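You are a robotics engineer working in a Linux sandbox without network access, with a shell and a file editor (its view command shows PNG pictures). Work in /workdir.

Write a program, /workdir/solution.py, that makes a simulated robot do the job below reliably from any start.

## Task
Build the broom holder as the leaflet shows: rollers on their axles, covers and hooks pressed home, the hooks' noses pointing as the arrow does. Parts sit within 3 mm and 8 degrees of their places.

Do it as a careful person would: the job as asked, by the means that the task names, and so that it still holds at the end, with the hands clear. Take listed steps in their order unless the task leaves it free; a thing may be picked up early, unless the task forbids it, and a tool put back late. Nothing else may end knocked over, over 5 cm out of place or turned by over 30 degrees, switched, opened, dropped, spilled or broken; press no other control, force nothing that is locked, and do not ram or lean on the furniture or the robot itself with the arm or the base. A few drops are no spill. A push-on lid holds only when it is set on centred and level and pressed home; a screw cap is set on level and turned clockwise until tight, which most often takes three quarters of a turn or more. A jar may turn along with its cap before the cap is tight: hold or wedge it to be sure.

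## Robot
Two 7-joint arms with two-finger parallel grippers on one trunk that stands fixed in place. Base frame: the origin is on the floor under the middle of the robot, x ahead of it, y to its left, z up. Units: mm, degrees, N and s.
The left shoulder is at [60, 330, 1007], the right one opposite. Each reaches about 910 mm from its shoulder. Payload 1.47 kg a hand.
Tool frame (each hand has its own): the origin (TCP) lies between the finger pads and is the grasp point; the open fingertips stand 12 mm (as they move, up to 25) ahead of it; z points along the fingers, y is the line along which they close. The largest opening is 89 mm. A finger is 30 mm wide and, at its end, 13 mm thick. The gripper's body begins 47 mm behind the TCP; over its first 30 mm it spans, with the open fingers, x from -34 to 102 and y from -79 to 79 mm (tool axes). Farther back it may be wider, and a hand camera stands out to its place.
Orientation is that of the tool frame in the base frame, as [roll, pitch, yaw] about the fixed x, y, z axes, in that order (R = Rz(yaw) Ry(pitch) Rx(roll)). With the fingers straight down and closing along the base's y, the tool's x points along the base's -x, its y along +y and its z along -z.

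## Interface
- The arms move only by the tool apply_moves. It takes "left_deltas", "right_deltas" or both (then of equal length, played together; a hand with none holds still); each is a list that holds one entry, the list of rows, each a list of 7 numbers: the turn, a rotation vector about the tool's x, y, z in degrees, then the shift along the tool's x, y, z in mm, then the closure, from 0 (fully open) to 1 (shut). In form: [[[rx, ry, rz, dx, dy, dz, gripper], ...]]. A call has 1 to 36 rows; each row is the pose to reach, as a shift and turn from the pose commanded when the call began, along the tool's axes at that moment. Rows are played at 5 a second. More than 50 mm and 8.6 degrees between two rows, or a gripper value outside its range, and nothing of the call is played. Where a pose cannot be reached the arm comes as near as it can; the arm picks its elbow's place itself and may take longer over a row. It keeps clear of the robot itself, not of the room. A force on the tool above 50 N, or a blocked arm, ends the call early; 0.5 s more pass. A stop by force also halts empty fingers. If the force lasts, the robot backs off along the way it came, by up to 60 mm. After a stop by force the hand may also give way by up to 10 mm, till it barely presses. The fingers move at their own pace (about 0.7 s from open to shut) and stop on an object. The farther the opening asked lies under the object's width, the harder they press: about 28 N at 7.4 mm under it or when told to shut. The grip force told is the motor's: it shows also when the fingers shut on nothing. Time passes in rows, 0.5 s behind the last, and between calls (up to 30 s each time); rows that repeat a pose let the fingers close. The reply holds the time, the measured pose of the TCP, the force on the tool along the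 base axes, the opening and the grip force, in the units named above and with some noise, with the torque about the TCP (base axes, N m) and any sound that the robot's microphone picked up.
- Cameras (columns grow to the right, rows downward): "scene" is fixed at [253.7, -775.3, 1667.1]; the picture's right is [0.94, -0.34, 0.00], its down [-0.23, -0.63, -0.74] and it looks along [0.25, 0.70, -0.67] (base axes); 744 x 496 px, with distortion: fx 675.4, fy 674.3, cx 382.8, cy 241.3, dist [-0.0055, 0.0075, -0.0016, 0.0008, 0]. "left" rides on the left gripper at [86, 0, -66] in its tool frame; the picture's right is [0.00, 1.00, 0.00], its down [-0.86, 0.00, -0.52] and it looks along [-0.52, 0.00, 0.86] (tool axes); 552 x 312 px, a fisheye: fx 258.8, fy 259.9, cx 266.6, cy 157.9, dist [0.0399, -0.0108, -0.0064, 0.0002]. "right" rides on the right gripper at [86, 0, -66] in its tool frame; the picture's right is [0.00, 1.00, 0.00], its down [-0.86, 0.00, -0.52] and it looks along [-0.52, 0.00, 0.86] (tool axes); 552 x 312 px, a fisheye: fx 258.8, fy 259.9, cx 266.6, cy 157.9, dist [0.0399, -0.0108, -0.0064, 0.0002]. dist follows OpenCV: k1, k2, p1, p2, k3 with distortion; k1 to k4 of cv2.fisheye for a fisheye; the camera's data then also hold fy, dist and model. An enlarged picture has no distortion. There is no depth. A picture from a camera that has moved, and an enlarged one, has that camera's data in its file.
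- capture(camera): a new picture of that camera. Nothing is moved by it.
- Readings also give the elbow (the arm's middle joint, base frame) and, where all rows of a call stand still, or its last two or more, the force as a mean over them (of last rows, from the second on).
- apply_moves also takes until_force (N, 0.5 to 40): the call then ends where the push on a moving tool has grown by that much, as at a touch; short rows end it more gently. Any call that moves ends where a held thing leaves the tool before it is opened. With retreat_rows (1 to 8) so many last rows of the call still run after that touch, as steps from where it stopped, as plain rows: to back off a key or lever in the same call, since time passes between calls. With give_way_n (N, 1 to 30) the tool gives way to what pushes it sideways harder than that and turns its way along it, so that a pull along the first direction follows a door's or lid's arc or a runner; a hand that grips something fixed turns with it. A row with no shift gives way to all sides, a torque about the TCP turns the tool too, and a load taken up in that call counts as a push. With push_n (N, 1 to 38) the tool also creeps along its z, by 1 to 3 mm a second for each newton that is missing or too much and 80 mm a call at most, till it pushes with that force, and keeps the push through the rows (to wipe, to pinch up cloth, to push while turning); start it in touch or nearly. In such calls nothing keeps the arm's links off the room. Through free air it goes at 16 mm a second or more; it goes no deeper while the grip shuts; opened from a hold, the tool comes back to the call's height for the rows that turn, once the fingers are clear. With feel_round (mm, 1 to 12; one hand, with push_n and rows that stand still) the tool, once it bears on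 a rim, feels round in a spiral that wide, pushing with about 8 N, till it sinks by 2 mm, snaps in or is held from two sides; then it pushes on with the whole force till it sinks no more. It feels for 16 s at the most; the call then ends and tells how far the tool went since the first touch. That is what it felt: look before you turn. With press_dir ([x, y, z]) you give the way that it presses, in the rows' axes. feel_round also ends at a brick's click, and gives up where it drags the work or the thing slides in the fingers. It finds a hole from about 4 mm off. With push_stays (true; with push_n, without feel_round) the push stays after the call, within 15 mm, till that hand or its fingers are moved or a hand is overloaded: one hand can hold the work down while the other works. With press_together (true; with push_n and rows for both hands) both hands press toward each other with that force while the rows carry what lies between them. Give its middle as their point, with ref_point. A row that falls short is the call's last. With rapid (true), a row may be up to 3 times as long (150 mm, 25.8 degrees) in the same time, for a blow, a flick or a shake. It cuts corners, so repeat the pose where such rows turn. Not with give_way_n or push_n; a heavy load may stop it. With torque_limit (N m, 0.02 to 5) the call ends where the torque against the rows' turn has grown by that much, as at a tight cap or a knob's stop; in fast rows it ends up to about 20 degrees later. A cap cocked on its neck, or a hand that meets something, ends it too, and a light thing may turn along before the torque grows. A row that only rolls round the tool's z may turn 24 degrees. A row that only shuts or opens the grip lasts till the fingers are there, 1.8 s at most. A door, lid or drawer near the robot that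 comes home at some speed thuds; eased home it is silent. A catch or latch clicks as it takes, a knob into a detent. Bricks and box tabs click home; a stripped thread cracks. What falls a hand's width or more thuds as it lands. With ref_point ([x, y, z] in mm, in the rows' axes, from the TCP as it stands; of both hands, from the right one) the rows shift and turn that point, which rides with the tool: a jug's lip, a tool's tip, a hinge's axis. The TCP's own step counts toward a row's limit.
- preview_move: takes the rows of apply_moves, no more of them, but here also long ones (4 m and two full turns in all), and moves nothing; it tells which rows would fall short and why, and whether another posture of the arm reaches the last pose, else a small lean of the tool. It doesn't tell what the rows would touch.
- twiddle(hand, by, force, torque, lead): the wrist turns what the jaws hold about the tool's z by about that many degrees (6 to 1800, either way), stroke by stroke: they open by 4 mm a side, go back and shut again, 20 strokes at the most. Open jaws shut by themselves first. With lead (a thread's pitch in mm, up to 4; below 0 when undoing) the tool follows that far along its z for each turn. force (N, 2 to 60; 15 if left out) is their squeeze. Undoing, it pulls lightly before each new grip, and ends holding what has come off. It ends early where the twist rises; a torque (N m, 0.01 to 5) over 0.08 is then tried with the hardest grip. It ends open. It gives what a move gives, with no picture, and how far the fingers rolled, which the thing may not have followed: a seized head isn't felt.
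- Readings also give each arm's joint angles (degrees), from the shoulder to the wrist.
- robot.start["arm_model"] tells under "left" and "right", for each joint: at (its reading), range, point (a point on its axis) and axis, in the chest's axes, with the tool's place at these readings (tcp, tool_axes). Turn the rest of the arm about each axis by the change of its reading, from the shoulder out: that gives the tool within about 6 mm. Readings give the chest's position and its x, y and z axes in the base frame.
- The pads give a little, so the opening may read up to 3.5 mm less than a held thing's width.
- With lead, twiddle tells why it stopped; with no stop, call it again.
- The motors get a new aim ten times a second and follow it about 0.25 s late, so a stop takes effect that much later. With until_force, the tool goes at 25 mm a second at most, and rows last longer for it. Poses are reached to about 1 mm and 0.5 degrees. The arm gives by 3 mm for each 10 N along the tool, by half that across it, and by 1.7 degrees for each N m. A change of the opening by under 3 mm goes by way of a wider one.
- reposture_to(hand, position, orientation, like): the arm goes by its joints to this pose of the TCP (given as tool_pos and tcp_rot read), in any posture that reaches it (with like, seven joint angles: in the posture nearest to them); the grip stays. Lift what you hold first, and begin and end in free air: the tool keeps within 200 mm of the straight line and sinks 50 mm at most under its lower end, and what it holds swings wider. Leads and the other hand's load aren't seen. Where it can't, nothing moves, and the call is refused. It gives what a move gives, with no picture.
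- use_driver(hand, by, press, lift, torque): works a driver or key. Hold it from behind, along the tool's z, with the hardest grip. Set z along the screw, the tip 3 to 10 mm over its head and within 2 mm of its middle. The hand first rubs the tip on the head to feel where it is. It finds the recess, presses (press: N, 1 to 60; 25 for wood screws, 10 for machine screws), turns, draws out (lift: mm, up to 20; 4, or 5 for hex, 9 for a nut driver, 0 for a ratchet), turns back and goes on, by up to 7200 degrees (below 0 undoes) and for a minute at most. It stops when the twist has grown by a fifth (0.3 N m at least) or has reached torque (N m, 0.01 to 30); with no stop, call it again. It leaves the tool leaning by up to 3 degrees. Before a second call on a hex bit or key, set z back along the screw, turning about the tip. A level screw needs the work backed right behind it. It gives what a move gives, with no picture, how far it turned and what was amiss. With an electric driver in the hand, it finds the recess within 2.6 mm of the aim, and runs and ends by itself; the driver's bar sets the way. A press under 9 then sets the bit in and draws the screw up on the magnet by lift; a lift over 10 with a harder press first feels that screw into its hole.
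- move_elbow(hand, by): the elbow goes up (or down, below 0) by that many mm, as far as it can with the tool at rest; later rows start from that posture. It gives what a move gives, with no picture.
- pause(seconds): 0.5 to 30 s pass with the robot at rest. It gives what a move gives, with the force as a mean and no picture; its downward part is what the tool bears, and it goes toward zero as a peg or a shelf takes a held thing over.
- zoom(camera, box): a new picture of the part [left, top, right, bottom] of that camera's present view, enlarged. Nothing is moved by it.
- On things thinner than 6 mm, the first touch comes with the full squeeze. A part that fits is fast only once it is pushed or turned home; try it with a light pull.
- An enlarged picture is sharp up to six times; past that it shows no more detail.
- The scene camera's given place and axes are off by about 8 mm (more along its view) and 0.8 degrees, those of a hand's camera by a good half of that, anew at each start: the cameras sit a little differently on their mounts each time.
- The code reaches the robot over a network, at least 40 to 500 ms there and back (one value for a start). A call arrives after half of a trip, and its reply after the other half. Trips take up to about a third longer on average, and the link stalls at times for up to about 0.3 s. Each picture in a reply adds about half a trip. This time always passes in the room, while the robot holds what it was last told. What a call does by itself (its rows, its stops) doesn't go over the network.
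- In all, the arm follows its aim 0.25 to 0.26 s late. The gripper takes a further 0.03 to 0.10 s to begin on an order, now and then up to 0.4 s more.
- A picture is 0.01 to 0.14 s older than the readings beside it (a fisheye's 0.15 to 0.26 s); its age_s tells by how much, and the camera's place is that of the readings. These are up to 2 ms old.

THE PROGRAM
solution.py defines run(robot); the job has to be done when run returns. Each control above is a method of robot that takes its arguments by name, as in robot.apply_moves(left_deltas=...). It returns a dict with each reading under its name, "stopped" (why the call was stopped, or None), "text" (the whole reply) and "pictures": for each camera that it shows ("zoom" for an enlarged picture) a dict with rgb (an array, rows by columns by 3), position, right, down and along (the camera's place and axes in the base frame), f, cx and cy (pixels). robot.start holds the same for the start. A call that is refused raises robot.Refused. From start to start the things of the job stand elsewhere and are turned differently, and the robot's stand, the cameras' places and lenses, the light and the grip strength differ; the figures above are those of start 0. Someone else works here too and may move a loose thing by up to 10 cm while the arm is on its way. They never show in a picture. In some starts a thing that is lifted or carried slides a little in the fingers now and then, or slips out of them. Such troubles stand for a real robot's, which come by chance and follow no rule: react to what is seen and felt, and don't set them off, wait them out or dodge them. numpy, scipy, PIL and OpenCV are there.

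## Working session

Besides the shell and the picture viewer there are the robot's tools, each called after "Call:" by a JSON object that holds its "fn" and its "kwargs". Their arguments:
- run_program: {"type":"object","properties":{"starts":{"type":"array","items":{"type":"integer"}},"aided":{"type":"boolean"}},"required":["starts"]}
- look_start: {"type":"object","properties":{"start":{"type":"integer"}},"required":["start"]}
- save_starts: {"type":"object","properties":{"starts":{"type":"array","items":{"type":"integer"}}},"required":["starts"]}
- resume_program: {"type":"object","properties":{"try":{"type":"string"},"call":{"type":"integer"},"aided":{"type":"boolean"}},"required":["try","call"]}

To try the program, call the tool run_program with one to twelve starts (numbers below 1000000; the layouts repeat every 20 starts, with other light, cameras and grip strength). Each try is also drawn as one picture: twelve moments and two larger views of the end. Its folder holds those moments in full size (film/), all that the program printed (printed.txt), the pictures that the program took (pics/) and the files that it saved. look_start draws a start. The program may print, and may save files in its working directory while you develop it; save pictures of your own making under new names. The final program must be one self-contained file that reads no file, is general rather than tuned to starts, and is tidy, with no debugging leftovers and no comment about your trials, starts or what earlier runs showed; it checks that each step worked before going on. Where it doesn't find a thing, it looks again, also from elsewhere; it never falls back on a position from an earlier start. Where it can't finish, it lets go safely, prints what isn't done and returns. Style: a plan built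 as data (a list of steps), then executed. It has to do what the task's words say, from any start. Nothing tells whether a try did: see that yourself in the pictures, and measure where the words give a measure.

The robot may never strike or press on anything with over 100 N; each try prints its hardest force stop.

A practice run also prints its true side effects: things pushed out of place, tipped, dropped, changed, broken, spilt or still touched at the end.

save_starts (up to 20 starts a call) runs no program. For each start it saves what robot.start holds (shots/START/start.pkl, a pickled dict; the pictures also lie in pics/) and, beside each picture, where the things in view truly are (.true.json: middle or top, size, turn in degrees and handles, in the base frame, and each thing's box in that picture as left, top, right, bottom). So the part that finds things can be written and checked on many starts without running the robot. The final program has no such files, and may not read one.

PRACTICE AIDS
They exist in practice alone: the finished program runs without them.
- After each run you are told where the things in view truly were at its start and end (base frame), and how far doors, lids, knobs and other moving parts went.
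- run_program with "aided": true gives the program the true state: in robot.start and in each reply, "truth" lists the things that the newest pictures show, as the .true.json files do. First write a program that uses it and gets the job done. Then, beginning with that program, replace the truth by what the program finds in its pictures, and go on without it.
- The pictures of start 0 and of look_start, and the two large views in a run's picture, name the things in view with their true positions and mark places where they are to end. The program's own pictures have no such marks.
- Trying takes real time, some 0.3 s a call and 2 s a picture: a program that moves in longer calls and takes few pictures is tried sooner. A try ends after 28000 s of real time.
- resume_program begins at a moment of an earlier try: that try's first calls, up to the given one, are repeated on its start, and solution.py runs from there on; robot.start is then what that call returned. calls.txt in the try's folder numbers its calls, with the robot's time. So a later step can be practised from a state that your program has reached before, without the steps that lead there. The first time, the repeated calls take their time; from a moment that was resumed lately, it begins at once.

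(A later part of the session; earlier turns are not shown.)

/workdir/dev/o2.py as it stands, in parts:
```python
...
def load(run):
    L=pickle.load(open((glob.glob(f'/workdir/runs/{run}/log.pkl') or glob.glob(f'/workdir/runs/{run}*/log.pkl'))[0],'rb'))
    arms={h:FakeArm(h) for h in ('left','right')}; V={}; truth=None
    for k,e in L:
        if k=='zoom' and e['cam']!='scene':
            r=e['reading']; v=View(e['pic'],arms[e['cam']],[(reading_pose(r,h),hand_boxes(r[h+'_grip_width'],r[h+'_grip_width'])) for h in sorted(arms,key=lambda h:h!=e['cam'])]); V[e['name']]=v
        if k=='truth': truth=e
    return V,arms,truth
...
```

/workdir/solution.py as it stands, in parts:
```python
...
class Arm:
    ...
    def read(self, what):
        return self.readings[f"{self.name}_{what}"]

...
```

Call:
{"fn": "run_program", "kwargs": {"starts": [608,609,610,611,612,613,614,615]}}

```text
start 608: the program ran to its end; ended at 1081 s after 440 calls; force stops 0; side effects: none; picture: runs/026_start608/film.png
truly, at the start (base frame, mm): orange roller middle [541.0, 154.0, 773.0], turned 71.0 degrees; orange roller middle [726.0, 109.0, 762.0], turned -86.0 degrees; green roller cover middle [571.0, 366.0, 757.0], turned -46.0 degrees; green roller cover middle [487.0, 343.0, 763.0], turned 7.0 degrees; green hook middle [680.0, -275.0, 769.0], turned 89.0 degrees; green hook middle [557.0, -429.0, 757.0], turned -99.0 degrees; green hook middle [478.0, -96.0, 765.0], turned 0.0 degrees; white post middle [735.0, 310.0, 759.0], turned -178.0 degrees; bell foot middle [732.0, 421.0, 781.0], turned -91.0 degrees; holder kit board middle [595.0, -30.0, 763.0], turned -90.0 degrees; holder rail middle [640.0, -30.0, 778.0], turned -90.0 degrees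; cream foot middle [841.0, 149.0, 762.0], turned -69.0 degrees; front white basket middle [876.0, 182.0, 777.0], turned -93.0 degrees
truly, at the end (base frame, mm): orange roller middle [648.0, 25.0, 781.0], turned 68.0 degrees; orange roller middle [649.0, -107.0, 781.0], turned 37.0 degrees; green roller cover middle [649.0, -117.0, 795.0], turned -90.0 degrees; green roller cover middle [648.0, 15.0, 794.0], turned -90.0 degrees; green hook middle [623.0, -29.0, 797.0], turned -90.0 degrees; green hook middle [624.0, -154.0, 797.0], turned -89.0 degrees; green hook middle [620.0, 95.0, 797.0], turned -91.0 degrees; bell foot middle [732.0, 421.0, 781.0], turned -91.0 degrees; white post middle [735.0, 310.0, 759.0], turned -178.0 degrees
the left hook pressed home: the part is no longer where it was

start 609: the program ran to its end; ended at 1039 s after 415 calls; force stops 0; side effects: none; picture: runs/026_start609/film.png
truly, at the start (base frame, mm): orange roller middle [636.0, 247.0, 773.0], turned -109.0 degrees; orange roller middle [639.0, 356.0, 766.0], turned -61.0 degrees; green roller cover middle [634.0, 91.0, 768.0], turned 172.0 degrees; green roller cover middle [583.0, -52.0, 764.0], turned -82.0 degrees; green hook middle [657.0, -100.0, 769.0], turned -177.0 degrees; green hook middle [779.0, -417.0, 761.0], turned -19.0 degrees; green hook middle [665.0, -402.0, 768.0], turned 23.0 degrees
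truly, at the end (base frame, mm): orange roller middle [749.0, -108.0, 781.0], turned -89.0 degrees; orange roller middle [749.0, 24.0, 781.0], turned 147.0 degrees; green roller cover middle [749.0, 14.0, 794.0], turned -90.0 degrees; green roller cover middle [749.0, -118.0, 795.0], turned -90.0 degrees; green hook middle [722.0, 93.0, 796.0], turned -90.0 degrees; green hook middle [722.0, -155.0, 796.0], turned -90.0 degrees; green hook middle [722.0, -31.0, 796.0], turned -90.0 degrees

start 610: the program ran to its end; ended at 904 s after 388 calls; force stops 0; side effects: none; picture: runs/026_start610/film.png
truly, at the start (base frame, mm): orange roller middle [515.0, 181.0, 773.0], turned 68.0 degrees; orange roller middle [470.0, -42.0, 773.0], turned -9.0 degrees; green roller cover middle [512.0, 74.0, 768.0], turned 159.0 degrees; green roller cover middle [676.0, 64.0, 760.0], turned 91.0 degrees; green hook middle [510.0, -194.0, 769.0], turned 82.0 degrees; green hook middle [650.0, -263.0, 769.0], turned -90.0 degrees; green hook middle [516.0, -368.0, 769.0], turned 166.0 degrees; holder kit board middle [545.0, -30.0, 763.0], turned -90.0 degrees; holder rail middle [590.0, -30.0, 778.0], turned -90.0 degrees; holder leaflet middle [801.0, -236.0, 883.0], turned -83.0 degrees
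truly, at the end (base frame, mm): orange roller middle [598.0, 24.0, 781.0], turned 161.0 degrees; orange roller middle [599.0, -108.0, 781.0], turned 161.0 degrees; green roller cover middle [598.0, 15.0, 794.0], turned -89.0 degrees; green roller cover middle [599.0, -117.0, 794.0], turned -90.0 degrees; green hook middle [571.0, 94.0, 797.0], turned -88.0 degrees; green hook middle [571.0, -30.0, 796.0], turned -90.0 degrees; green hook middle [573.0, -154.0, 796.0], turned -90.0 degrees; bell foot middle [682.0, 421.0, 781.0], turned -91.0 degrees; white post middle [685.0, 310.0, 759.0], turned -178.0 degrees; footed beige basket middle [771.0, 562.0, 792.0], turned -91.0 degrees; bell foot middle [687.0, 706.0, 781.0], turned -91.0 degrees

start 611: the program ran to its end; ended at 1018 s after 452 calls; force stops 0; side effects: none; picture: runs/026_start611/film.png
truly, at the start (base frame, mm): orange roller middle [622.0, 321.0, 773.0], turned -179.0 degrees; orange roller middle [664.0, 483.0, 773.0], turned 86.0 degrees; green roller cover middle [610.0, 377.0, 768.0], turned 171.0 degrees; green roller cover middle [528.0, 463.0, 763.0], turned -18.0 degrees; green hook middle [575.0, 90.0, 769.0], turned 103.0 degrees; green hook middle [564.0, -132.0, 769.0], turned -13.0 degrees; green hook middle [620.0, -286.0, 757.0], turned -100.0 degrees; holder kit board middle [645.0, 120.0, 763.0], turned -90.0 degrees; holder rail middle [690.0, 120.0, 778.0], turned -90.0 degrees
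truly, at the end (base frame, mm): orange roller middle [699.0, 43.0, 781.0], turned 142.0 degrees; orange roller middle [697.0, 175.0, 781.0], turned 84.0 degrees; green roller cover middle [698.0, 165.0, 794.0], turned -90.0 degrees; green roller cover middle [699.0, 33.0, 794.0], turned -90.0 degrees; green hook middle [670.0, 244.0, 796.0], turned -90.0 degrees; green hook middle [671.0, 121.0, 796.0], turned -89.0 degrees; green hook middle [672.0, -4.0, 796.0], turned -90.0 degrees
the right cover pressed home: no cover is found that can be picked

start 612: the program ran to its end; ended at 998 s after 408 calls; force stops 0; side effects: none; picture: runs/026_start612/film.png
truly, at the start (base frame, mm): orange roller middle [634.0, 243.0, 773.0], turned 87.0 degrees; orange roller middle [630.0, 347.0, 773.0], turned 171.0 degrees; green roller cover middle [745.0, 453.0, 761.0], turned 46.0 degrees; green roller cover middle [779.0, 189.0, 761.0], turned 35.0 degrees; green hook middle [579.0, -245.0, 769.0], turned -157.0 degrees; green hook middle [633.0, -309.0, 774.0], turned -29.0 degrees; green hook middle [618.0, 10.0, 771.0], turned 11.0 degrees
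truly, at the end (base frame, mm): orange roller middle [698.0, -9.0, 781.0], turned 131.0 degrees; orange roller middle [697.0, 124.0, 781.0], turned -96.0 degrees; green roller cover middle [699.0, -18.0, 795.0], turned -90.0 degrees; green roller cover middle [697.0, 114.0, 794.0], turned -89.0 degrees; green hook middle [671.0, 69.0, 796.0], turned -91.0 degrees; green hook middle [672.0, -55.0, 796.0], turned -90.0 degrees; green hook middle [670.0, 193.0, 796.0], turned -90.0 degrees
the left hook pressed home: the part is no longer where it was

start 613: the program ran to its end; ended at 984 s after 416 calls; force stops 0; side effects: none; picture: runs/026_start613/film.png
truly, at the start (base frame, mm): orange roller middle [496.0, 142.0, 773.0], turned -180.0 degrees; orange roller middle [613.0, 308.0, 761.0], turned 28.0 degrees; green roller cover middle [690.0, 94.0, 768.0], turned -89.0 degrees; green roller cover middle [481.0, 235.0, 763.0], turned -9.0 degrees; green hook middle [531.0, -207.0, 769.0], turned -174.0 degrees; green hook middle [497.0, -230.0, 769.0], turned 0.0 degrees; green hook middle [699.0, -245.0, 769.0], turned -73.0 degrees; holder kit board middle [595.0, -80.0, 763.0], turned -90.0 degrees; holder rail middle [640.0, -80.0, 778.0], turned -90.0 degrees
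truly, at the end (base frame, mm): orange roller middle [648.0, -159.0, 781.0], turned 145.0 degrees; orange roller middle [648.0, -27.0, 781.0], turned 41.0 degrees; green roller cover middle [648.0, -168.0, 794.0], turned -90.0 degrees; green roller cover middle [648.0, -37.0, 794.0], turned -90.0 degrees; green hook middle [621.0, -205.0, 796.0], turned -91.0 degrees; green hook middle [622.0, -81.0, 797.0], turned -90.0 degrees; green hook middle [620.0, 43.0, 797.0], turned -89.0 degrees; bell foot middle [732.0, 371.0, 781.0], turned -91.0 degrees
the left hook pressed home: the part is not in the fingers

start 614: the program ran to its end; ended at 904 s after 405 calls; force stops 0; side effects: none; picture: runs/026_start614/film.png
truly, at the start (base frame, mm): orange roller middle [595.0, 466.0, 761.0], turned -177.0 degrees; orange roller middle [525.0, 476.0, 761.0], turned 177.0 degrees; green roller cover middle [482.0, 221.0, 763.0], turned -74.0 degrees; green roller cover middle [485.0, 416.0, 763.0], turned -3.0 degrees; green hook middle [527.0, -59.0, 769.0], turned 15.0 degrees; green hook middle [571.0, -89.0, 769.0], turned -1.0 degrees; green hook middle [531.0, -275.0, 769.0], turned 100.0 degrees; holder kit board middle [595.0, 70.0, 763.0], turned -90.0 degrees; holder rail middle [640.0, 70.0, 778.0], turned -90.0 degrees; holder leaflet middle [842.0, -122.0, 883.0], turned -92.0 degrees
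truly, at the end (base frame, mm): orange roller middle [648.0, -9.0, 781.0], turned -168.0 degrees; orange roller middle [647.0, 123.0, 781.0], turned 5.0 degrees; green roller cover middle [647.0, 114.0, 795.0], turned -90.0 degrees; green roller cover middle [649.0, -18.0, 794.0], turned -90.0 degrees; green hook middle [620.0, 193.0, 796.0], turned -92.0 degrees; green hook middle [620.0, 69.0, 797.0], turned -91.0 degrees; green hook middle [621.0, -55.0, 797.0], turned -90.0 degrees; bell foot middle [732.0, 521.0, 781.0], turned -91.0 degrees; white post middle [735.0, 410.0, 759.0], turned -178.0 degrees

start 615: the program ran to its end; ended at 1115 s after 501 calls; force stops 0; side effects: none; picture: runs/026_start615/film.png
truly, at the start (base frame, mm): orange roller middle [663.0, -40.0, 773.0], turned -166.0 degrees; orange roller middle [635.0, 257.0, 773.0], turned 46.0 degrees; green roller cover middle [592.0, 325.0, 766.0], turned -95.0 degrees; green roller cover middle [609.0, 24.0, 768.0], turned -167.0 degrees; green hook middle [778.0, -347.0, 768.0], turned -87.0 degrees; green hook middle [672.0, -244.0, 769.0], turned -49.0 degrees; green hook middle [662.0, -327.0, 769.0], turned -11.0 degrees
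truly, at the end (base frame, mm): orange roller middle [749.0, -108.0, 781.0], turned -58.0 degrees; orange roller middle [749.0, 24.0, 781.0], turned 37.0 degrees; green roller cover middle [749.0, 14.0, 794.0], turned -90.0 degrees; green roller cover middle [749.0, -118.0, 795.0], turned -90.0 degrees; green hook middle [724.0, -155.0, 797.0], turned -91.0 degrees; green hook middle [722.0, -31.0, 796.0], turned -90.0 degrees; green hook middle [722.0, 93.0, 797.0], turned -89.0 degrees
the left roller on its axle: the part is not in the fingers
the left cover pressed home: the part is not in the fingers
the left hook pressed home: the part is not in the fingers
```

View /workdir/runs/025_start606/film.png

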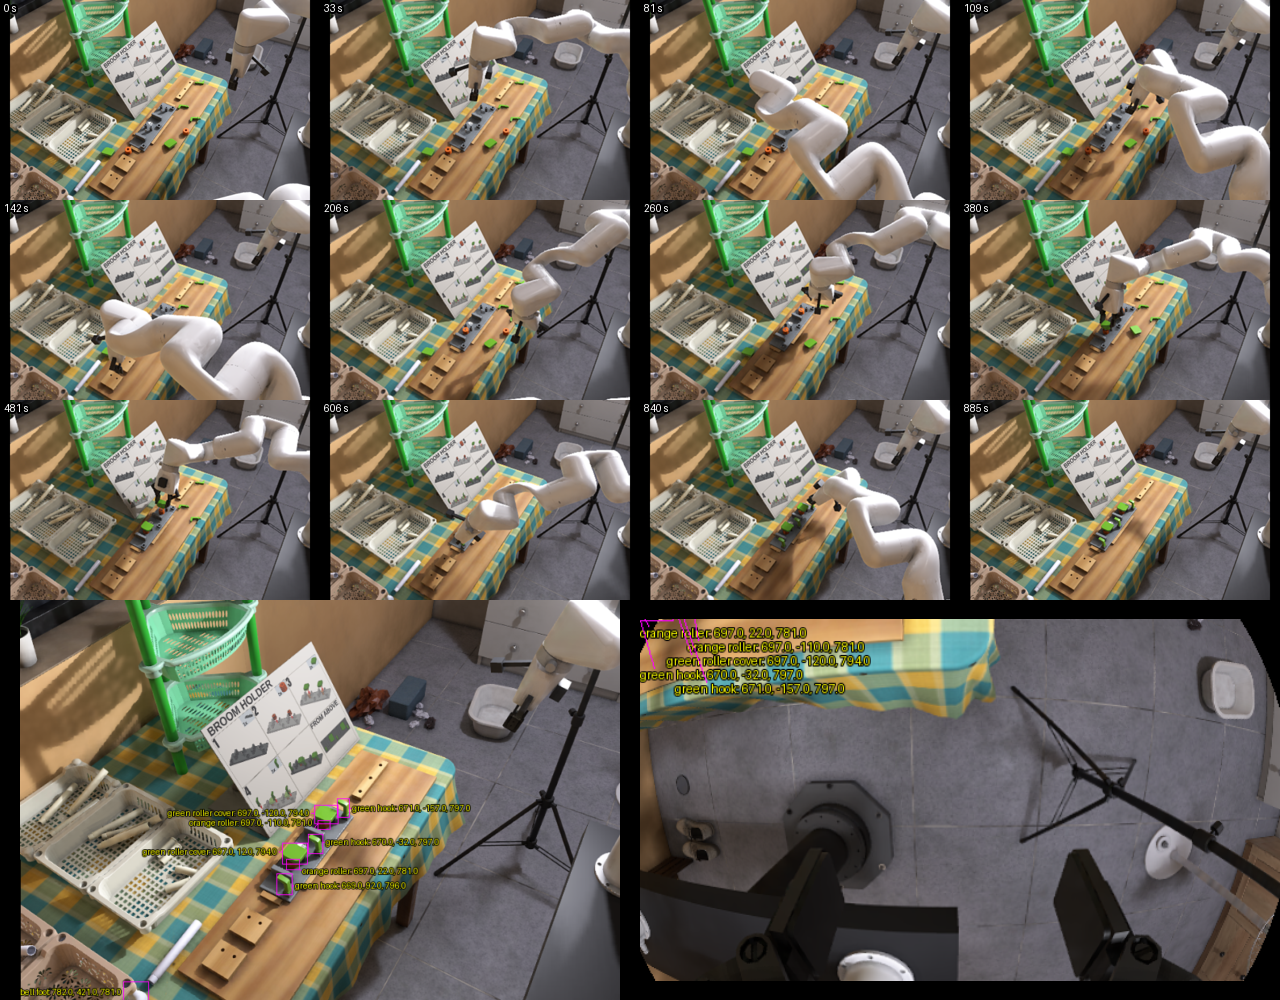

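```bash
cd /workdir; ls shots | head -40 | tr '\n' ' '; echo; python - <<'E'
import json,glob
for s in ('6','0','1'):
    for f in sorted(glob.glob(f'/workdir/shots/{s}/**/*.true.json', recursive=True)):
        d=json.load(open(f)); 
        T=d if isinstance(d,list) else d.get('things',d)
        print(f,[ (t['name'],t.get('centre')) for t in T if 'bell' in t['name']])
E
```

```text
0 1 10 1020 1021 11 12 13 14 15 16 17 18 19 2 3 4 5 5002 6 7 77003 8 9 900004 
/workdir/shots/6/pics/000_left.true.json []
/workdir/shots/6/pics/000_right.true.json []
/workdir/shots/6/pics/000_scene.true.json []
/workdir/shots/0/pics/000_left.true.json []
/workdir/shots/0/pics/000_right.true.json []
/workdir/shots/0/pics/000_scene.true.json []
/workdir/shots/1/pics/000_left.true.json []
/workdir/shots/1/pics/000_right.true.json []
/workdir/shots/1/pics/000_scene.true.json []
```

Call:
{"fn": "run_program", "kwargs": {"starts": [616,617,618,619,70412,812341,99996,24680]}}

```text
start 616: the program ran to its end; ended at 1507 s after 692 calls; force stops 0; side effects: none; picture: runs/027_start616/film.png
truly, at the start (base frame, mm): orange roller middle [506.0, 319.0, 762.0], turned -173.0 degrees; orange roller middle [443.0, -173.0, 773.0], turned 36.0 degrees; green roller cover middle [457.0, 62.0, 768.0], turned 143.0 degrees; green roller cover middle [470.0, 180.0, 768.0], turned 172.0 degrees; green hook middle [482.0, -340.0, 769.0], turned -52.0 degrees; green hook middle [612.0, -323.0, 769.0], turned -126.0 degrees; green hook middle [531.0, -442.0, 769.0], turned 90.0 degrees; holder kit board middle [545.0, -80.0, 763.0], turned -90.0 degrees; holder rail middle [590.0, -80.0, 778.0], turned -90.0 degrees; holder leaflet middle [819.0, -268.0, 883.0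], turned -88.0 degrees
truly, at the end (base frame, mm): orange roller middle [599.0, -158.0, 781.0], turned -135.0 degrees; orange roller middle [597.0, -26.0, 781.0], turned 173.0 degrees; green roller cover middle [599.0, -167.0, 794.0], turned -89.0 degrees; green roller cover middle [598.0, -35.0, 794.0], turned -90.0 degrees; green hook middle [570.0, 44.0, 796.0], turned -91.0 degrees; green hook middle [571.0, -80.0, 797.0], turned -88.0 degrees; green hook middle [574.0, -204.0, 797.0], turned -89.0 degrees; bell foot middle [682.0, 371.0, 781.0], turned -91.0 degrees; white post middle [685.0, 260.0, 759.0], turned -178.0 degrees; bell foot middle [687.0, 656.0, 781.0], turned -91.0 degrees; footed beige basket middle [771.0, 512.0, 792.0], turned -91.0 degrees
the left roller on its axle: the part is no longer where it was
the left hook pressed home: the part is not in the fingers
the left hook pressed home: the part is not in the fingers
the left hook pressed home: the part is not in the fingers
the left hook pressed home: the part is no longer where it was
the right hook pressed home: the part is not in the fingers

start 617: the program ran to its end; ended at 1091 s after 437 calls; force stops 0; side effects: none; picture: runs/027_start617/film.png
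truly, at the start (base frame, mm): orange roller middle [462.0, 107.0, 773.0], turned 39.0 degrees; orange roller middle [465.0, 323.0, 773.0], turned -95.0 degrees; green roller cover middle [498.0, 393.0, 768.0], turned 40.0 degrees; green roller cover middle [672.0, 369.0, 770.0], turned -154.0 degrees; green hook middle [465.0, -47.0, 769.0], turned -112.0 degrees; green hook middle [525.0, -271.0, 769.0], turned 144.0 degrees; green hook middle [521.0, -104.0, 769.0], turned 91.0 degrees; holder kit board middle [545.0, 70.0, 763.0], turned -90.0 degrees; holder rail middle [590.0, 70.0, 778.0], turned -90.0 degrees; white post middle [685.0, 410.0, 759.0], turned -178.0 degrees
truly, at the end (base frame, mm): orange roller middle [599.0, -7.0, 781.0], turned 83.0 degrees; orange roller middle [598.0, 125.0, 781.0], turned 138.0 degrees; green roller cover middle [598.0, 115.0, 794.0], turned -90.0 degrees; green roller cover middle [599.0, -17.0, 794.0], turned -89.0 degrees; green hook middle [571.0, 195.0, 797.0], turned -89.0 degrees; green hook middle [574.0, -54.0, 797.0], turned -91.0 degrees; green hook middle [572.0, 70.0, 796.0], turned -92.0 degrees; bell foot middle [682.0, 521.0, 781.0], turned -91.0 degrees; white post middle [685.0, 410.0, 759.0], turned -178.0 degrees
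the left roller on its axle: the part is no longer where it was
the right roller on its axle: the part is not in the fingers

start 618: the program ran to its end; ended at 828 s after 371 calls; force stops 0; side effects: none; picture: runs/027_start618/film.png
truly, at the start (base frame, mm): orange roller middle [622.0, 392.0, 773.0], turned -54.0 degrees; orange roller middle [589.0, 82.0, 773.0], turned -53.0 degrees; green roller cover middle [736.0, 326.0, 768.0], turned 174.0 degrees; green roller cover middle [543.0, 175.0, 766.0], turned 99.0 degrees; green hook middle [589.0, -140.0, 769.0], turned 19.0 degrees; green hook middle [554.0, -64.0, 769.0], turned 115.0 degrees; green hook middle [597.0, -206.0, 769.0], turned -65.0 degrees; holder kit board middle [645.0, 120.0, 763.0], turned -90.0 degrees; holder rail middle [690.0, 120.0, 778.0], turned -90.0 degrees
truly, at the end (base frame, mm): orange roller middle [697.0, 175.0, 781.0], turned -157.0 degrees; orange roller middle [697.0, 43.0, 781.0], turned 51.0 degrees; green roller cover middle [697.0, 165.0, 795.0], turned -90.0 degrees; green roller cover middle [697.0, 33.0, 794.0], turned -90.0 degrees; green hook middle [670.0, 121.0, 796.0], turned -90.0 degrees; green hook middle [671.0, 245.0, 796.0], turned -88.0 degrees; green hook middle [670.0, -3.0, 796.0], turned -90.0 degrees

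start 619: the program ran to its end; ended at 909 s after 398 calls; force stops 0; side effects: none; picture: runs/027_start619/film.png
truly, at the start (base frame, mm): orange roller middle [535.0, 195.0, 773.0], turned -161.0 degrees; orange roller middle [496.0, 12.0, 773.0], turned 45.0 degrees; green roller cover middle [481.0, 316.0, 762.0], turned 167.0 degrees; green roller cover middle [506.0, 442.0, 763.0], turned -17.0 degrees; green hook middle [555.0, -226.0, 769.0], turned 30.0 degrees; green hook middle [557.0, 63.0, 769.0], turned -100.0 degrees; green hook middle [582.0, -157.0, 769.0], turned 25.0 degrees; holder kit board middle [595.0, 70.0, 763.0], turned -90.0 degrees; holder rail middle [640.0, 70.0, 778.0], turned -90.0 degrees
truly, at the end (base frame, mm): orange roller middle [647.0, 123.0, 781.0], turned 133.0 degrees; orange roller middle [648.0, -9.0, 781.0], turned 0.0 degrees; green roller cover middle [648.0, -18.0, 795.0], turned -89.0 degrees; green roller cover middle [648.0, 114.0, 794.0], turned -90.0 degrees; green hook middle [621.0, -56.0, 797.0], turned -90.0 degrees; green hook middle [622.0, 68.0, 797.0], turned -91.0 degrees; green hook middle [620.0, 193.0, 797.0], turned -91.0 degrees; bell foot middle [732.0, 521.0, 781.0], turned -91.0 degrees; white post middle [735.0, 410.0, 759.0], turned -178.0 degrees
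the left hook pressed home: the part is not in the fingers

start 70412: the program ran to its end; ended at 899 s after 368 calls; force stops 0; side effects: none; picture: runs/027_start70412/film.png
truly, at the start (base frame, mm): orange roller middle [634.0, 243.0, 773.0], turned 87.0 degrees; orange roller middle [630.0, 347.0, 773.0], turned 171.0 degrees; green roller cover middle [745.0, 453.0, 761.0], turned 46.0 degrees; green roller cover middle [779.0, 189.0, 761.0], turned 35.0 degrees; green hook middle [579.0, -245.0, 769.0], turned -157.0 degrees; green hook middle [633.0, -309.0, 774.0], turned -29.0 degrees; green hook middle [618.0, 10.0, 771.0], turned 11.0 degrees
truly, at the end (base frame, mm): orange roller middle [697.0, -7.0, 781.0], turned -101.0 degrees; orange roller middle [697.0, 124.0, 781.0], turned -92.0 degrees; green roller cover middle [698.0, -17.0, 794.0], turned -91.0 degrees; green roller cover middle [697.0, 115.0, 794.0], turned -89.0 degrees; green hook middle [670.0, 71.0, 797.0], turned -90.0 degrees; green hook middle [671.0, -53.0, 796.0], turned -89.0 degrees; green hook middle [671.0, 195.0, 797.0], turned -90.0 degrees

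start 812341: the program ran to its end; ended at 912 s after 372 calls; force stops 0; side effects: none; picture: runs/027_start812341/film.png
truly, at the start (base frame, mm): orange roller middle [738.0, 372.0, 773.0], turned -179.0 degrees; orange roller middle [722.0, 286.0, 773.0], turned -119.0 degrees; green roller cover middle [533.0, 287.0, 763.0], turned -68.0 degrees; green roller cover middle [558.0, 417.0, 756.0], turned 146.0 degrees; green hook middle [558.0, -197.0, 769.0], turned 34.0 degrees; green hook middle [614.0, -31.0, 769.0], turned 88.0 degrees; green hook middle [719.0, -315.0, 769.0], turned -123.0 degrees
truly, at the end (base frame, mm): orange roller middle [697.0, 74.0, 781.0], turned 29.0 degrees; orange roller middle [698.0, -58.0, 781.0], turned 75.0 degrees; green roller cover middle [698.0, -67.0, 795.0], turned -90.0 degrees; green roller cover middle [698.0, 65.0, 794.0], turned -90.0 degrees; green hook middle [672.0, 20.0, 797.0], turned -89.0 degrees; green hook middle [670.0, 144.0, 796.0], turned -91.0 degrees; green hook middle [671.0, -103.0, 796.0], turned -87.0 degrees; bell foot middle [782.0, 471.0, 781.0], turned -91.0 degrees

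start 99996: the program ran to its end; ended at 997 s after 394 calls; force stops 0; side effects: none; picture: runs/027_start99996/film.png
truly, at the start (base frame, mm): orange roller middle [506.0, 319.0, 762.0], turned -173.0 degrees; orange roller middle [443.0, -173.0, 773.0], turned 36.0 degrees; green roller cover middle [457.0, 62.0, 768.0], turned 143.0 degrees; green roller cover middle [470.0, 180.0, 768.0], turned 172.0 degrees; green hook middle [482.0, -340.0, 769.0], turned -52.0 degrees; green hook middle [612.0, -323.0, 769.0], turned -126.0 degrees; green hook middle [531.0, -442.0, 769.0], turned 90.0 degrees; holder kit board middle [545.0, -80.0, 763.0], turned -90.0 degrees; holder rail middle [590.0, -80.0, 778.0], turned -90.0 degrees; white post middle [685.0, 260.0, 759.0], turned -178.0 degrees; holder leaflet middle [819.0, -268.0, 883.0], turned -88.0 degrees; bell foot middle [682.0, 371.0, 781.0], turned -91.0 degrees; cream foot middle [785.0, 138.0, 762.0], turned -28.0 degrees; cream foot middle [791.0, 99.0, 762.0], turned -69.0 degrees
truly, at the end (base frame, mm): orange roller middle [599.0, -158.0, 781.0], turned 157.0 degrees; orange roller middle [597.0, -25.0, 781.0], turned -98.0 degrees; green roller cover middle [599.0, -167.0, 795.0], turned -90.0 degrees; green roller cover middle [598.0, -35.0, 795.0], turned -90.0 degrees; green hook middle [572.0, -80.0, 796.0], turned -88.0 degrees; green hook middle [570.0, 44.0, 796.0], turned -89.0 degrees; green hook middle [574.0, -204.0, 797.0], turned -90.0 degrees; bell foot middle [682.0, 371.0, 781.0], turned -91.0 degrees; bell foot middle [687.0, 656.0, 781.0], turned -91.0 degrees; white post middle [685.0, 260.0, 759.0], turned -178.0 degrees; footed beige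 basket middle [771.0, 512.0, 792.0], turned -91.0 degrees

start 24680: the program ran to its end; ended at 1086 s after 471 calls; force stops 0; side effects: none; picture: runs/027_start24680/film.png
truly, at the start (base frame, mm): orange roller middle [494.0, 348.0, 773.0], turned -32.0 degrees; orange roller middle [638.0, 200.0, 773.0], turned -74.0 degrees; green roller cover middle [697.0, 250.0, 768.0], turned 17.0 degrees; green roller cover middle [538.0, 423.0, 756.0], turned 177.0 degrees; green hook middle [549.0, -201.0, 769.0], turned -8.0 degrees; green hook middle [674.0, -210.0, 769.0], turned -146.0 degrees; green hook middle [677.0, -253.0, 769.0], turned -72.0 degrees; holder kit board middle [595.0, 20.0, 763.0], turned -90.0 degrees; holder rail middle [640.0, 20.0, 778.0], turned -90.0 degrees
truly, at the end (base frame, mm): orange roller middle [648.0, 75.0, 781.0], turned -138.0 degrees; orange roller middle [649.0, -57.0, 781.0], turned -83.0 degrees; green roller cover middle [648.0, 65.0, 794.0], turned -89.0 degrees; green roller cover middle [649.0, -67.0, 794.0], turned -90.0 degrees; green hook middle [621.0, 144.0, 796.0], turned -91.0 degrees; green hook middle [623.0, -103.0, 796.0], turned -89.0 degrees; green hook middle [622.0, 20.0, 797.0], turned -90.0 degrees; bell foot middle [732.0, 471.0, 781.0], turned -91.0 degrees; white post middle [735.0, 360.0, 759.0], turned -178.0 degrees
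the left cover pressed home: the part is not in the fingers
```

```bash
cd /workdir; cat > dev/ends_025.txt <<'E'
600 orange roller middle [647.0, 73.0, 781.0], turned -134.0 degrees; orange roller middle [647.0, -59.0, 781.0], turned -70.0 degrees; green roller cover middle [647.0, 63.0, 795.0], turned -90.0 degrees; green roller cover middle [647.0, -69.0, 795.0], turned -90.0 degrees; green hook middle [620.0, 143.0, 797.0], turned -89.0 degrees; green hook middle [620.0, -105.0, 796.0], turned -88.0 degrees; green hook middle [621.0, 19.0, 797.0], turned -91.0 degrees
601 orange roller middle [698.0, 75.0, 781.0], turned 57.0 degrees; orange roller middle [699.0, -57.0, 781.0], turned 67.0 degrees; green roller cover middle [698.0, -67.0, 795.0], turned -90.0 degrees; green roller cover middle [698.0, 65.0, 795.0], turned -89.0 degrees; green hook middle [672.0, 21.0, 796.0], turned -88.0 degrees; green hook middle [670.0, 145.0, 797.0], turned -91.0 degrees; green hook middle [672.0, -103.0, 796.0], turned -87.0 degrees
602 orange roller middle [697.0, 173.0, 781.0], turned -20.0 degrees; orange roller middle [697.0, 42.0, 781.0], turned -172.0 degrees; green roller cover middle [697.0, 164.0, 794.0], turned -91.0 degrees; green roller cover middle [697.0, 32.0, 794.0], turned -90.0 degrees; green hook middle [670.0, 243.0, 796.0], turned -90.0 degrees; green hook middle [671.0, -5.0, 796.0], turned -87.0 degrees; green hook middle [670.0, 119.0, 796.0], turned -90.0 degrees
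603 orange roller middle [649.0, -7.0, 781.0], turned -28.0 degrees; orange roller middle [648.0, 125.0, 781.0], turned -125.0 degrees; green roller cover middle [648.0, 115.0, 794.0], turned -89.0 degrees; green roller cover middle [649.0, -17.0, 794.0], turned -90.0 degrees; green hook middle [622.0, -53.0, 796.0], turned -91.0 degrees; green hook middle [621.0, 195.0, 796.0], turned -90.0 degrees; green hook middle [622.0, 70.0, 796.0], turned -91.0 degrees
604 orange roller middle [647.0, 23.0, 781.0], turned -107.0 degrees; orange roller middle [647.0, -109.0, 781.0], turned 171.0 degrees; green roller cover middle [647.0, 13.0, 794.0], turned -90.0 degrees; green roller cover middle [647.0, -119.0, 795.0], turned -90.0 degrees; green hook middle [620.0, -155.0, 797.0], turned -88.0 degrees; green hook middle [620.0, -31.0, 796.0], turned -89.0 degrees; green hook middle [620.0, 93.0, 797.0], turned -89.0 degrees
605 orange roller middle [648.0, -25.0, 781.0], turned 13.0 degrees; orange roller middle [649.0, -158.0, 781.0], turned 77.0 degrees; green roller cover middle [648.0, -35.0, 794.0], turned -89.0 degrees; green roller cover middle [649.0, -167.0, 794.0], turned -90.0 degrees; green hook middle [624.0, -203.0, 797.0], turned -89.0 degrees; green hook middle [621.0, 45.0, 797.0], turned -89.0 degrees; green hook middle [622.0, -79.0, 796.0], turned -89.0 degrees
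606 orange roller middle [697.0, 22.0, 781.0], turned -90.0 degrees; orange roller middle [697.0, -110.0, 781.0], turned -5.0 degrees; green roller cover middle [697.0, -120.0, 794.0], turned -90.0 degrees; green roller cover middle [697.0, 12.0, 794.0], turned -90.0 degrees; green hook middle [670.0, -32.0, 797.0], turned -89.0 degrees; green hook middle [669.0, 92.0, 796.0], turned -90.0 degrees; green hook middle [671.0, -157.0, 797.0], turned -88.0 degrees
607 orange roller middle [649.0, 124.0, 781.0], turned -179.0 degrees; orange roller middle [649.0, -8.0, 781.0], turned -11.0 degrees; green roller cover middle [649.0, 115.0, 794.0], turned -90.0 degrees; green roller cover middle [649.0, -17.0, 794.0], turned -91.0 degrees; green hook middle [622.0, 71.0, 796.0], turned -88.0 degrees; green hook middle [622.0, 195.0, 797.0], turned -92.0 degrees; green hook middle [623.0, -53.0, 796.0], turned -89.0 degrees
608 orange roller middle [648.0, 25.0, 781.0], turned 68.0 degrees; orange roller middle [649.0, -107.0, 781.0], turned 37.0 degrees; green roller cover middle [649.0, -117.0, 795.0], turned -90.0 degrees; green roller cover middle [648.0, 15.0, 794.0], turned -90.0 degrees; green hook middle [623.0, -29.0, 797.0], turned -90.0 degrees; green hook middle [624.0, -154.0, 797.0], turned -89.0 degrees; green hook middle [620.0, 95.0, 797.0], turned -91.0 degrees
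609 orange roller middle [749.0, -108.0, 781.0], turned -89.0 degrees; orange roller middle [749.0, 24.0, 781.0], turned 147.0 degrees; green roller cover middle [749.0, 14.0, 794.0], turned -90.0 degrees; green roller cover middle [749.0, -118.0, 795.0], turned -90.0 degrees; green hook middle [722.0, 93.0, 796.0], turned -90.0 degrees; green hook middle [722.0, -155.0, 796.0], turned -90.0 degrees; green hook middle [722.0, -31.0, 796.0], turned -90.0 degrees
610 orange roller middle [598.0, 24.0, 781.0], turned 161.0 degrees; orange roller middle [599.0, -108.0, 781.0], turned 161.0 degrees; green roller cover middle [598.0, 15.0, 794.0], turned -89.0 degrees; green roller cover middle [599.0, -117.0, 794.0], turned -90.0 degrees; green hook middle [571.0, 94.0, 797.0], turned -88.0 degrees; green hook middle [571.0, -30.0, 796.0], turned -90.0 degrees; green hook middle [573.0, -154.0, 796.0], turned -90.0 degrees
611 orange roller middle [699.0, 43.0, 781.0], turned 142.0 degrees; orange roller middle [697.0, 175.0, 781.0], turned 84.0 degrees; green roller cover middle [698.0, 165.0, 794.0], turned -90.0 degrees; green roller cover middle [699.0, 33.0, 794.0], turned -90.0 degrees; green hook middle [670.0, 244.0, 796.0], turned -90.0 degrees; green hook middle [671.0, 121.0, 796.0], turned -89.0 degrees; green hook middle [672.0, -4.0, 796.0], turned -90.0 degrees
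612 orange roller middle [698.0, -9.0, 781.0], turned 131.0 degrees; orange roller middle [697.0, 124.0, 781.0], turned -96.0 degrees; green roller cover middle [699.0, -18.0, 795.0], turned -90.0 degrees; green roller cover middle [697.0, 114.0, 794.0], turned -89.0 degrees; green hook middle [671.0, 69.0, 796.0], turned -91.0 degrees; green hook middle [672.0, -55.0, 796.0], turned -90.0 degrees; green hook middle [670.0, 193.0, 796.0], turned -90.0 degrees
613 orange roller middle [648.0, -159.0, 781.0], turned 145.0 degrees; orange roller middle [648.0, -27.0, 781.0], turned 41.0 degrees; green roller cover middle [648.0, -168.0, 794.0], turned -90.0 degrees; green roller cover middle [648.0, -37.0, 794.0], turned -90.0 degrees; green hook middle [621.0, -205.0, 796.0], turned -91.0 degrees; green hook middle [622.0, -81.0, 797.0], turned -90.0 degrees; green hook middle [620.0, 43.0, 797.0], turned -89.0 degrees
614 orange roller middle [648.0, -9.0, 781.0], turned -168.0 degrees; orange roller middle [647.0, 123.0, 781.0], turned 5.0 degrees; green roller cover middle [647.0, 114.0, 795.0], turned -90.0 degrees; green roller cover middle [649.0, -18.0, 794.0], turned -90.0 degrees; green hook middle [620.0, 193.0, 796.0], turned -92.0 degrees; green hook middle [620.0, 69.0, 797.0], turned -91.0 degrees; green hook middle [621.0, -55.0, 797.0], turned -90.0 degrees
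615 orange roller middle [749.0, -108.0, 781.0], turned -58.0 degrees; orange roller middle [749.0, 24.0, 781.0], turned 37.0 degrees; green roller cover middle [749.0, 14.0, 794.0], turned -90.0 degrees; green roller cover middle [749.0, -118.0, 795.0], turned -90.0 degrees; green hook middle [724.0, -155.0, 797.0], turned -91.0 degrees; green hook middle [722.0, -31.0, 796.0], turned -90.0 degrees; green hook middle [722.0, 93.0, 797.0], turned -89.0 degrees
E
python dev/endcheck.py < dev/ends_025.txt
```

```text
600  rail [639.  19.] -0.0 worst mm 1.0 worst dz 0.7 worst turn 2.0
601  rail [690.2  21. ] 0.2 worst mm 1.2 worst dz 0.7 worst turn 3.0
602  rail [689.  119.7] 0.0 worst mm 1.0 worst dz 0.3 worst turn 3.0
603  rail [640.4  70.9] 0.4 worst mm 0.9 worst dz 0.3 worst turn 1.0
604  rail [639. -31.] 0.0 worst mm 0.9 worst dz 0.7 worst turn 2.0
605  rail [640.4 -79.3] 0.5 worst mm 1.6 worst dz 0.7 worst turn 1.0
606  rail [689. -32.] 0.1 worst mm 1.3 worst dz 0.7 worst turn 2.0
607  rail [641.   70.5] 0.0 worst mm 0.9 worst dz 0.7 worst turn 2.0
608  rail [640.4 -29.1] 0.5 worst mm 1.6 worst dz 0.7 worst turn 1.0
609  rail [741.  -30.1] 0.0 worst mm 1.0 worst dz 0.7 worst turn 0.0
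610  rail [590.4 -29.6] 0.4 worst mm 0.8 worst dz 0.7 worst turn 2.0
611  rail [690.  120.9] 0.6 worst mm 1.0 worst dz 0.3 worst turn 1.0
612  rail [689.6  69.6] 0.6 worst mm 0.9 worst dz 0.7 worst turn 1.0
613  rail [640.  -80.8] 0.0 worst mm 1.4 worst dz 0.7 worst turn 1.0
614  rail [639.5  69.4] 0.6 worst mm 1.4 worst dz 0.7 worst turn 2.0
615  rail [741.  -30.1] 0.1 worst mm 1.9 worst dz 0.7 worst turn 1.0
```

```bash
cd /workdir; cat > dev/ends_027.txt <<'E'
616 orange roller middle [599.0, -158.0, 781.0], turned -135.0 degrees; orange roller middle [597.0, -26.0, 781.0], turned 173.0 degrees; green roller cover middle [599.0, -167.0, 794.0], turned -89.0 degrees; green roller cover middle [598.0, -35.0, 794.0], turned -90.0 degrees; green hook middle [570.0, 44.0, 796.0], turned -91.0 degrees; green hook middle [571.0, -80.0, 797.0], turned -88.0 degrees; green hook middle [574.0, -204.0, 797.0], turned -89.0 degrees
617 orange roller middle [599.0, -7.0, 781.0], turned 83.0 degrees; orange roller middle [598.0, 125.0, 781.0], turned 138.0 degrees; green roller cover middle [598.0, 115.0, 794.0], turned -90.0 degrees; green roller cover middle [599.0, -17.0, 794.0], turned -89.0 degrees; green hook middle [571.0, 195.0, 797.0], turned -89.0 degrees; green hook middle [574.0, -54.0, 797.0], turned -91.0 degrees; green hook middle [572.0, 70.0, 796.0], turned -92.0 degrees
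618 orange roller middle [697.0, 175.0, 781.0], turned -157.0 degrees; orange roller middle [697.0, 43.0, 781.0], turned 51.0 degrees; green roller cover middle [697.0, 165.0, 795.0], turned -90.0 degrees; green roller cover middle [697.0, 33.0, 794.0], turned -90.0 degrees; green hook middle [670.0, 121.0, 796.0], turned -90.0 degrees; green hook middle [671.0, 245.0, 796.0], turned -88.0 degrees; green hook middle [670.0, -3.0, 796.0], turned -90.0 degrees
619 orange roller middle [647.0, 123.0, 781.0], turned 133.0 degrees; orange roller middle [648.0, -9.0, 781.0], turned 0.0 degrees; green roller cover middle [648.0, -18.0, 795.0], turned -89.0 degrees; green roller cover middle [648.0, 114.0, 794.0], turned -90.0 degrees; green hook middle [621.0, -56.0, 797.0], turned -90.0 degrees; green hook middle [622.0, 68.0, 797.0], turned -91.0 degrees; green hook middle [620.0, 193.0, 797.0], turned -91.0 degrees
7041 orange roller middle [697.0, -7.0, 781.0], turned -101.0 degrees; orange roller middle [697.0, 124.0, 781.0], turned -92.0 degrees; green roller cover middle [698.0, -17.0, 794.0], turned -91.0 degrees; green roller cover middle [697.0, 115.0, 794.0], turned -89.0 degrees; green hook middle [670.0, 71.0, 797.0], turned -90.0 degrees; green hook middle [671.0, -53.0, 796.0], turned -89.0 degrees; green hook middle [671.0, 195.0, 797.0], turned -90.0 degrees
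8123 orange roller middle [697.0, 74.0, 781.0], turned 29.0 degrees; orange roller middle [698.0, -58.0, 781.0], turned 75.0 degrees; green roller cover middle [698.0, -67.0, 795.0], turned -90.0 degrees; green roller cover middle [698.0, 65.0, 794.0], turned -90.0 degrees; green hook middle [672.0, 20.0, 797.0], turned -89.0 degrees; green hook middle [670.0, 144.0, 796.0], turned -91.0 degrees; green hook middle [671.0, -103.0, 796.0], turned -87.0 degrees
9999 orange roller middle [599.0, -158.0, 781.0], turned 157.0 degrees; orange roller middle [597.0, -25.0, 781.0], turned -98.0 degrees; green roller cover middle [599.0, -167.0, 795.0], turned -90.0 degrees; green roller cover middle [598.0, -35.0, 795.0], turned -90.0 degrees; green hook middle [572.0, -80.0, 796.0], turned -88.0 degrees; green hook middle [570.0, 44.0, 796.0], turned -89.0 degrees; green hook middle [574.0, -204.0, 797.0], turned -90.0 degrees
2468 orange roller middle [648.0, 75.0, 781.0], turned -138.0 degrees; orange roller middle [649.0, -57.0, 781.0], turned -83.0 degrees; green roller cover middle [648.0, 65.0, 794.0], turned -89.0 degrees; green roller cover middle [649.0, -67.0, 794.0], turned -90.0 degrees; green hook middle [621.0, 144.0, 796.0], turned -91.0 degrees; green hook middle [623.0, -103.0, 796.0], turned -89.0 degrees; green hook middle [622.0, 20.0, 797.0], turned -90.0 degrees
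E
python dev/endcheck.py < dev/ends_027.txt
echo; cat runs/02[567]_start*/printed.txt | sed 's/^[^:]*: //' | sort | uniq -c
echo tries with a lost part: $(grep -l "not in the fingers" runs/02[567]_start*/printed.txt | wc -l)
ls runs/027_start616; head -5 runs/027_start616/calls.txt; grep -il thud runs/02[567]_start*/*.txt | wc -l
cmp solution.py final_025.py && echo same
python - <<'E'
import ast,re
s=open('/workdir/solution.py').read(); t=ast.parse(s)
names=[n.name for n in ast.walk(t) if isinstance(n,(ast.FunctionDef,ast.ClassDef))]+[x.id for n in t.body if isinstance(n,ast.Assign) for tt in n.targets for x in ast.walk(tt) if isinstance(x,ast.Name)]
print('unused:',[n for n in names if len(re.findall(r'\b'+n+r'\b',s))<2])
E
grep -n "print(" solution.py
```

```text
616  rail [590.1 -79.6] 0.7 worst mm 1.3 worst dz 0.7 worst turn 2.0
617  rail [590.4  70.9] 0.5 worst mm 1.6 worst dz 0.7 worst turn 2.0
618  rail [689. 121.] -0.0 worst mm 0.9 worst dz 0.7 worst turn 2.0
619  rail [639.7  69.4] 0.3 worst mm 1.8 worst dz 0.7 worst turn 1.0
7041 rail [689.2  70.7] 0.2 worst mm 1.2 worst dz 0.7 worst turn 1.0
8123 rail [689.7  20.5] 0.2 worst mm 1.3 worst dz 0.7 worst turn 3.0
9999 rail [590.1 -79.4] 0.7 worst mm 1.4 worst dz 0.7 worst turn 2.0
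2468 rail [640.4  20.9] 0.4 worst mm 1.1 worst dz 0.7 worst turn 1.0

      1 no cover is found that can be picked
      1 the fingers do not close on the part as they should
      7 the part is no longer where it was
     15 the part is not in the fingers
tries with a lost part: 9
calls.txt
film
film.png
pics
printed.txt
solution.py
1 1.8 s apply_moves
2 8.1 s apply_moves
3 9.8 s apply_moves
4 16.1 s apply_moves
5 17.5 s move_elbow
0
same
unused: ['run']
1314:                print("finding the rail:", setback)
1620:                print(f"{step.what}: {setback}")
1636:        print("not done:", step.what)
```

View /workdir/runs/027_start616/film.png

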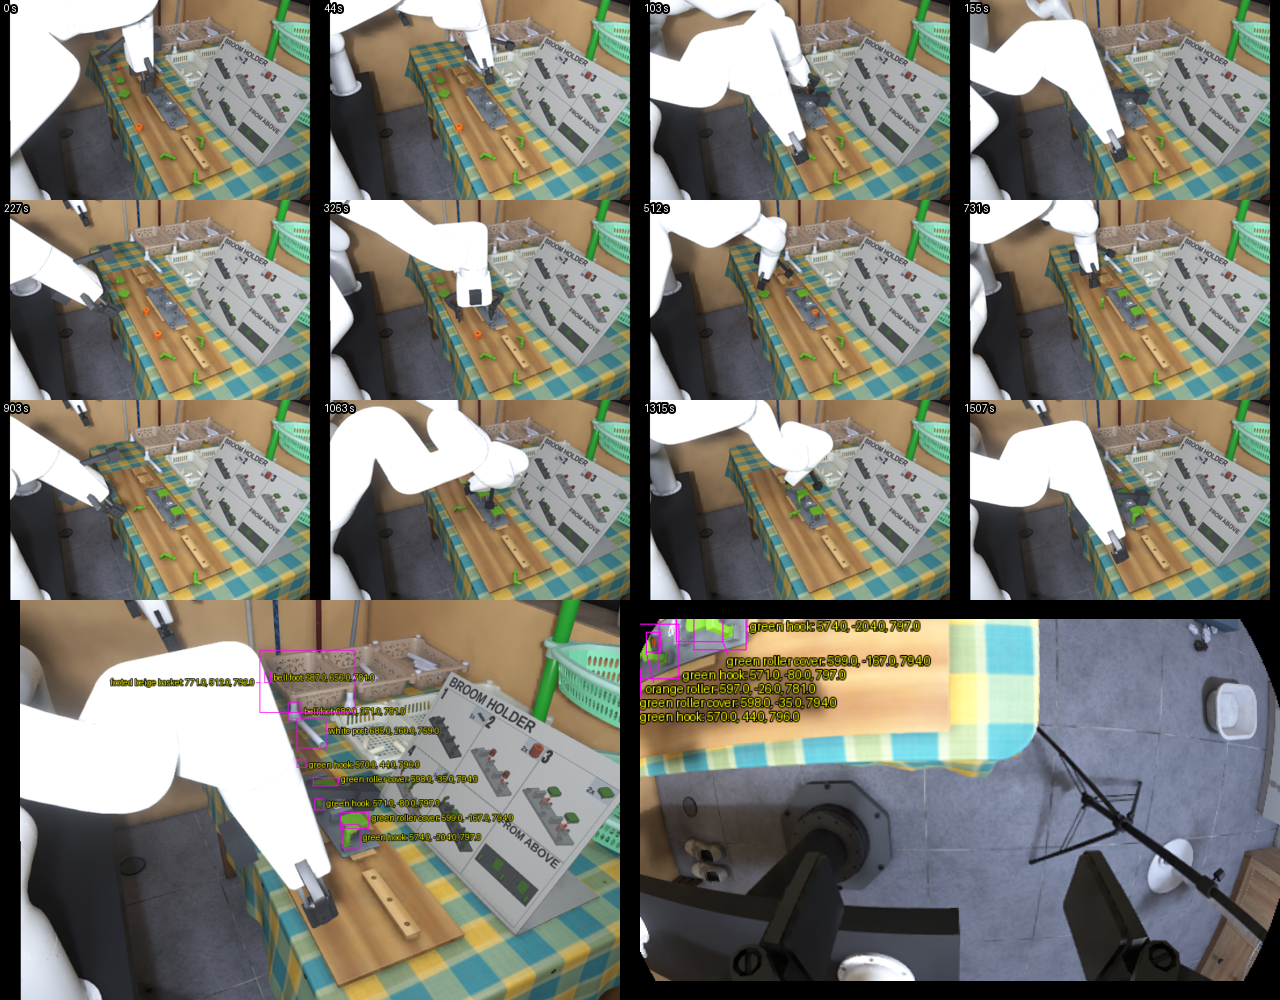

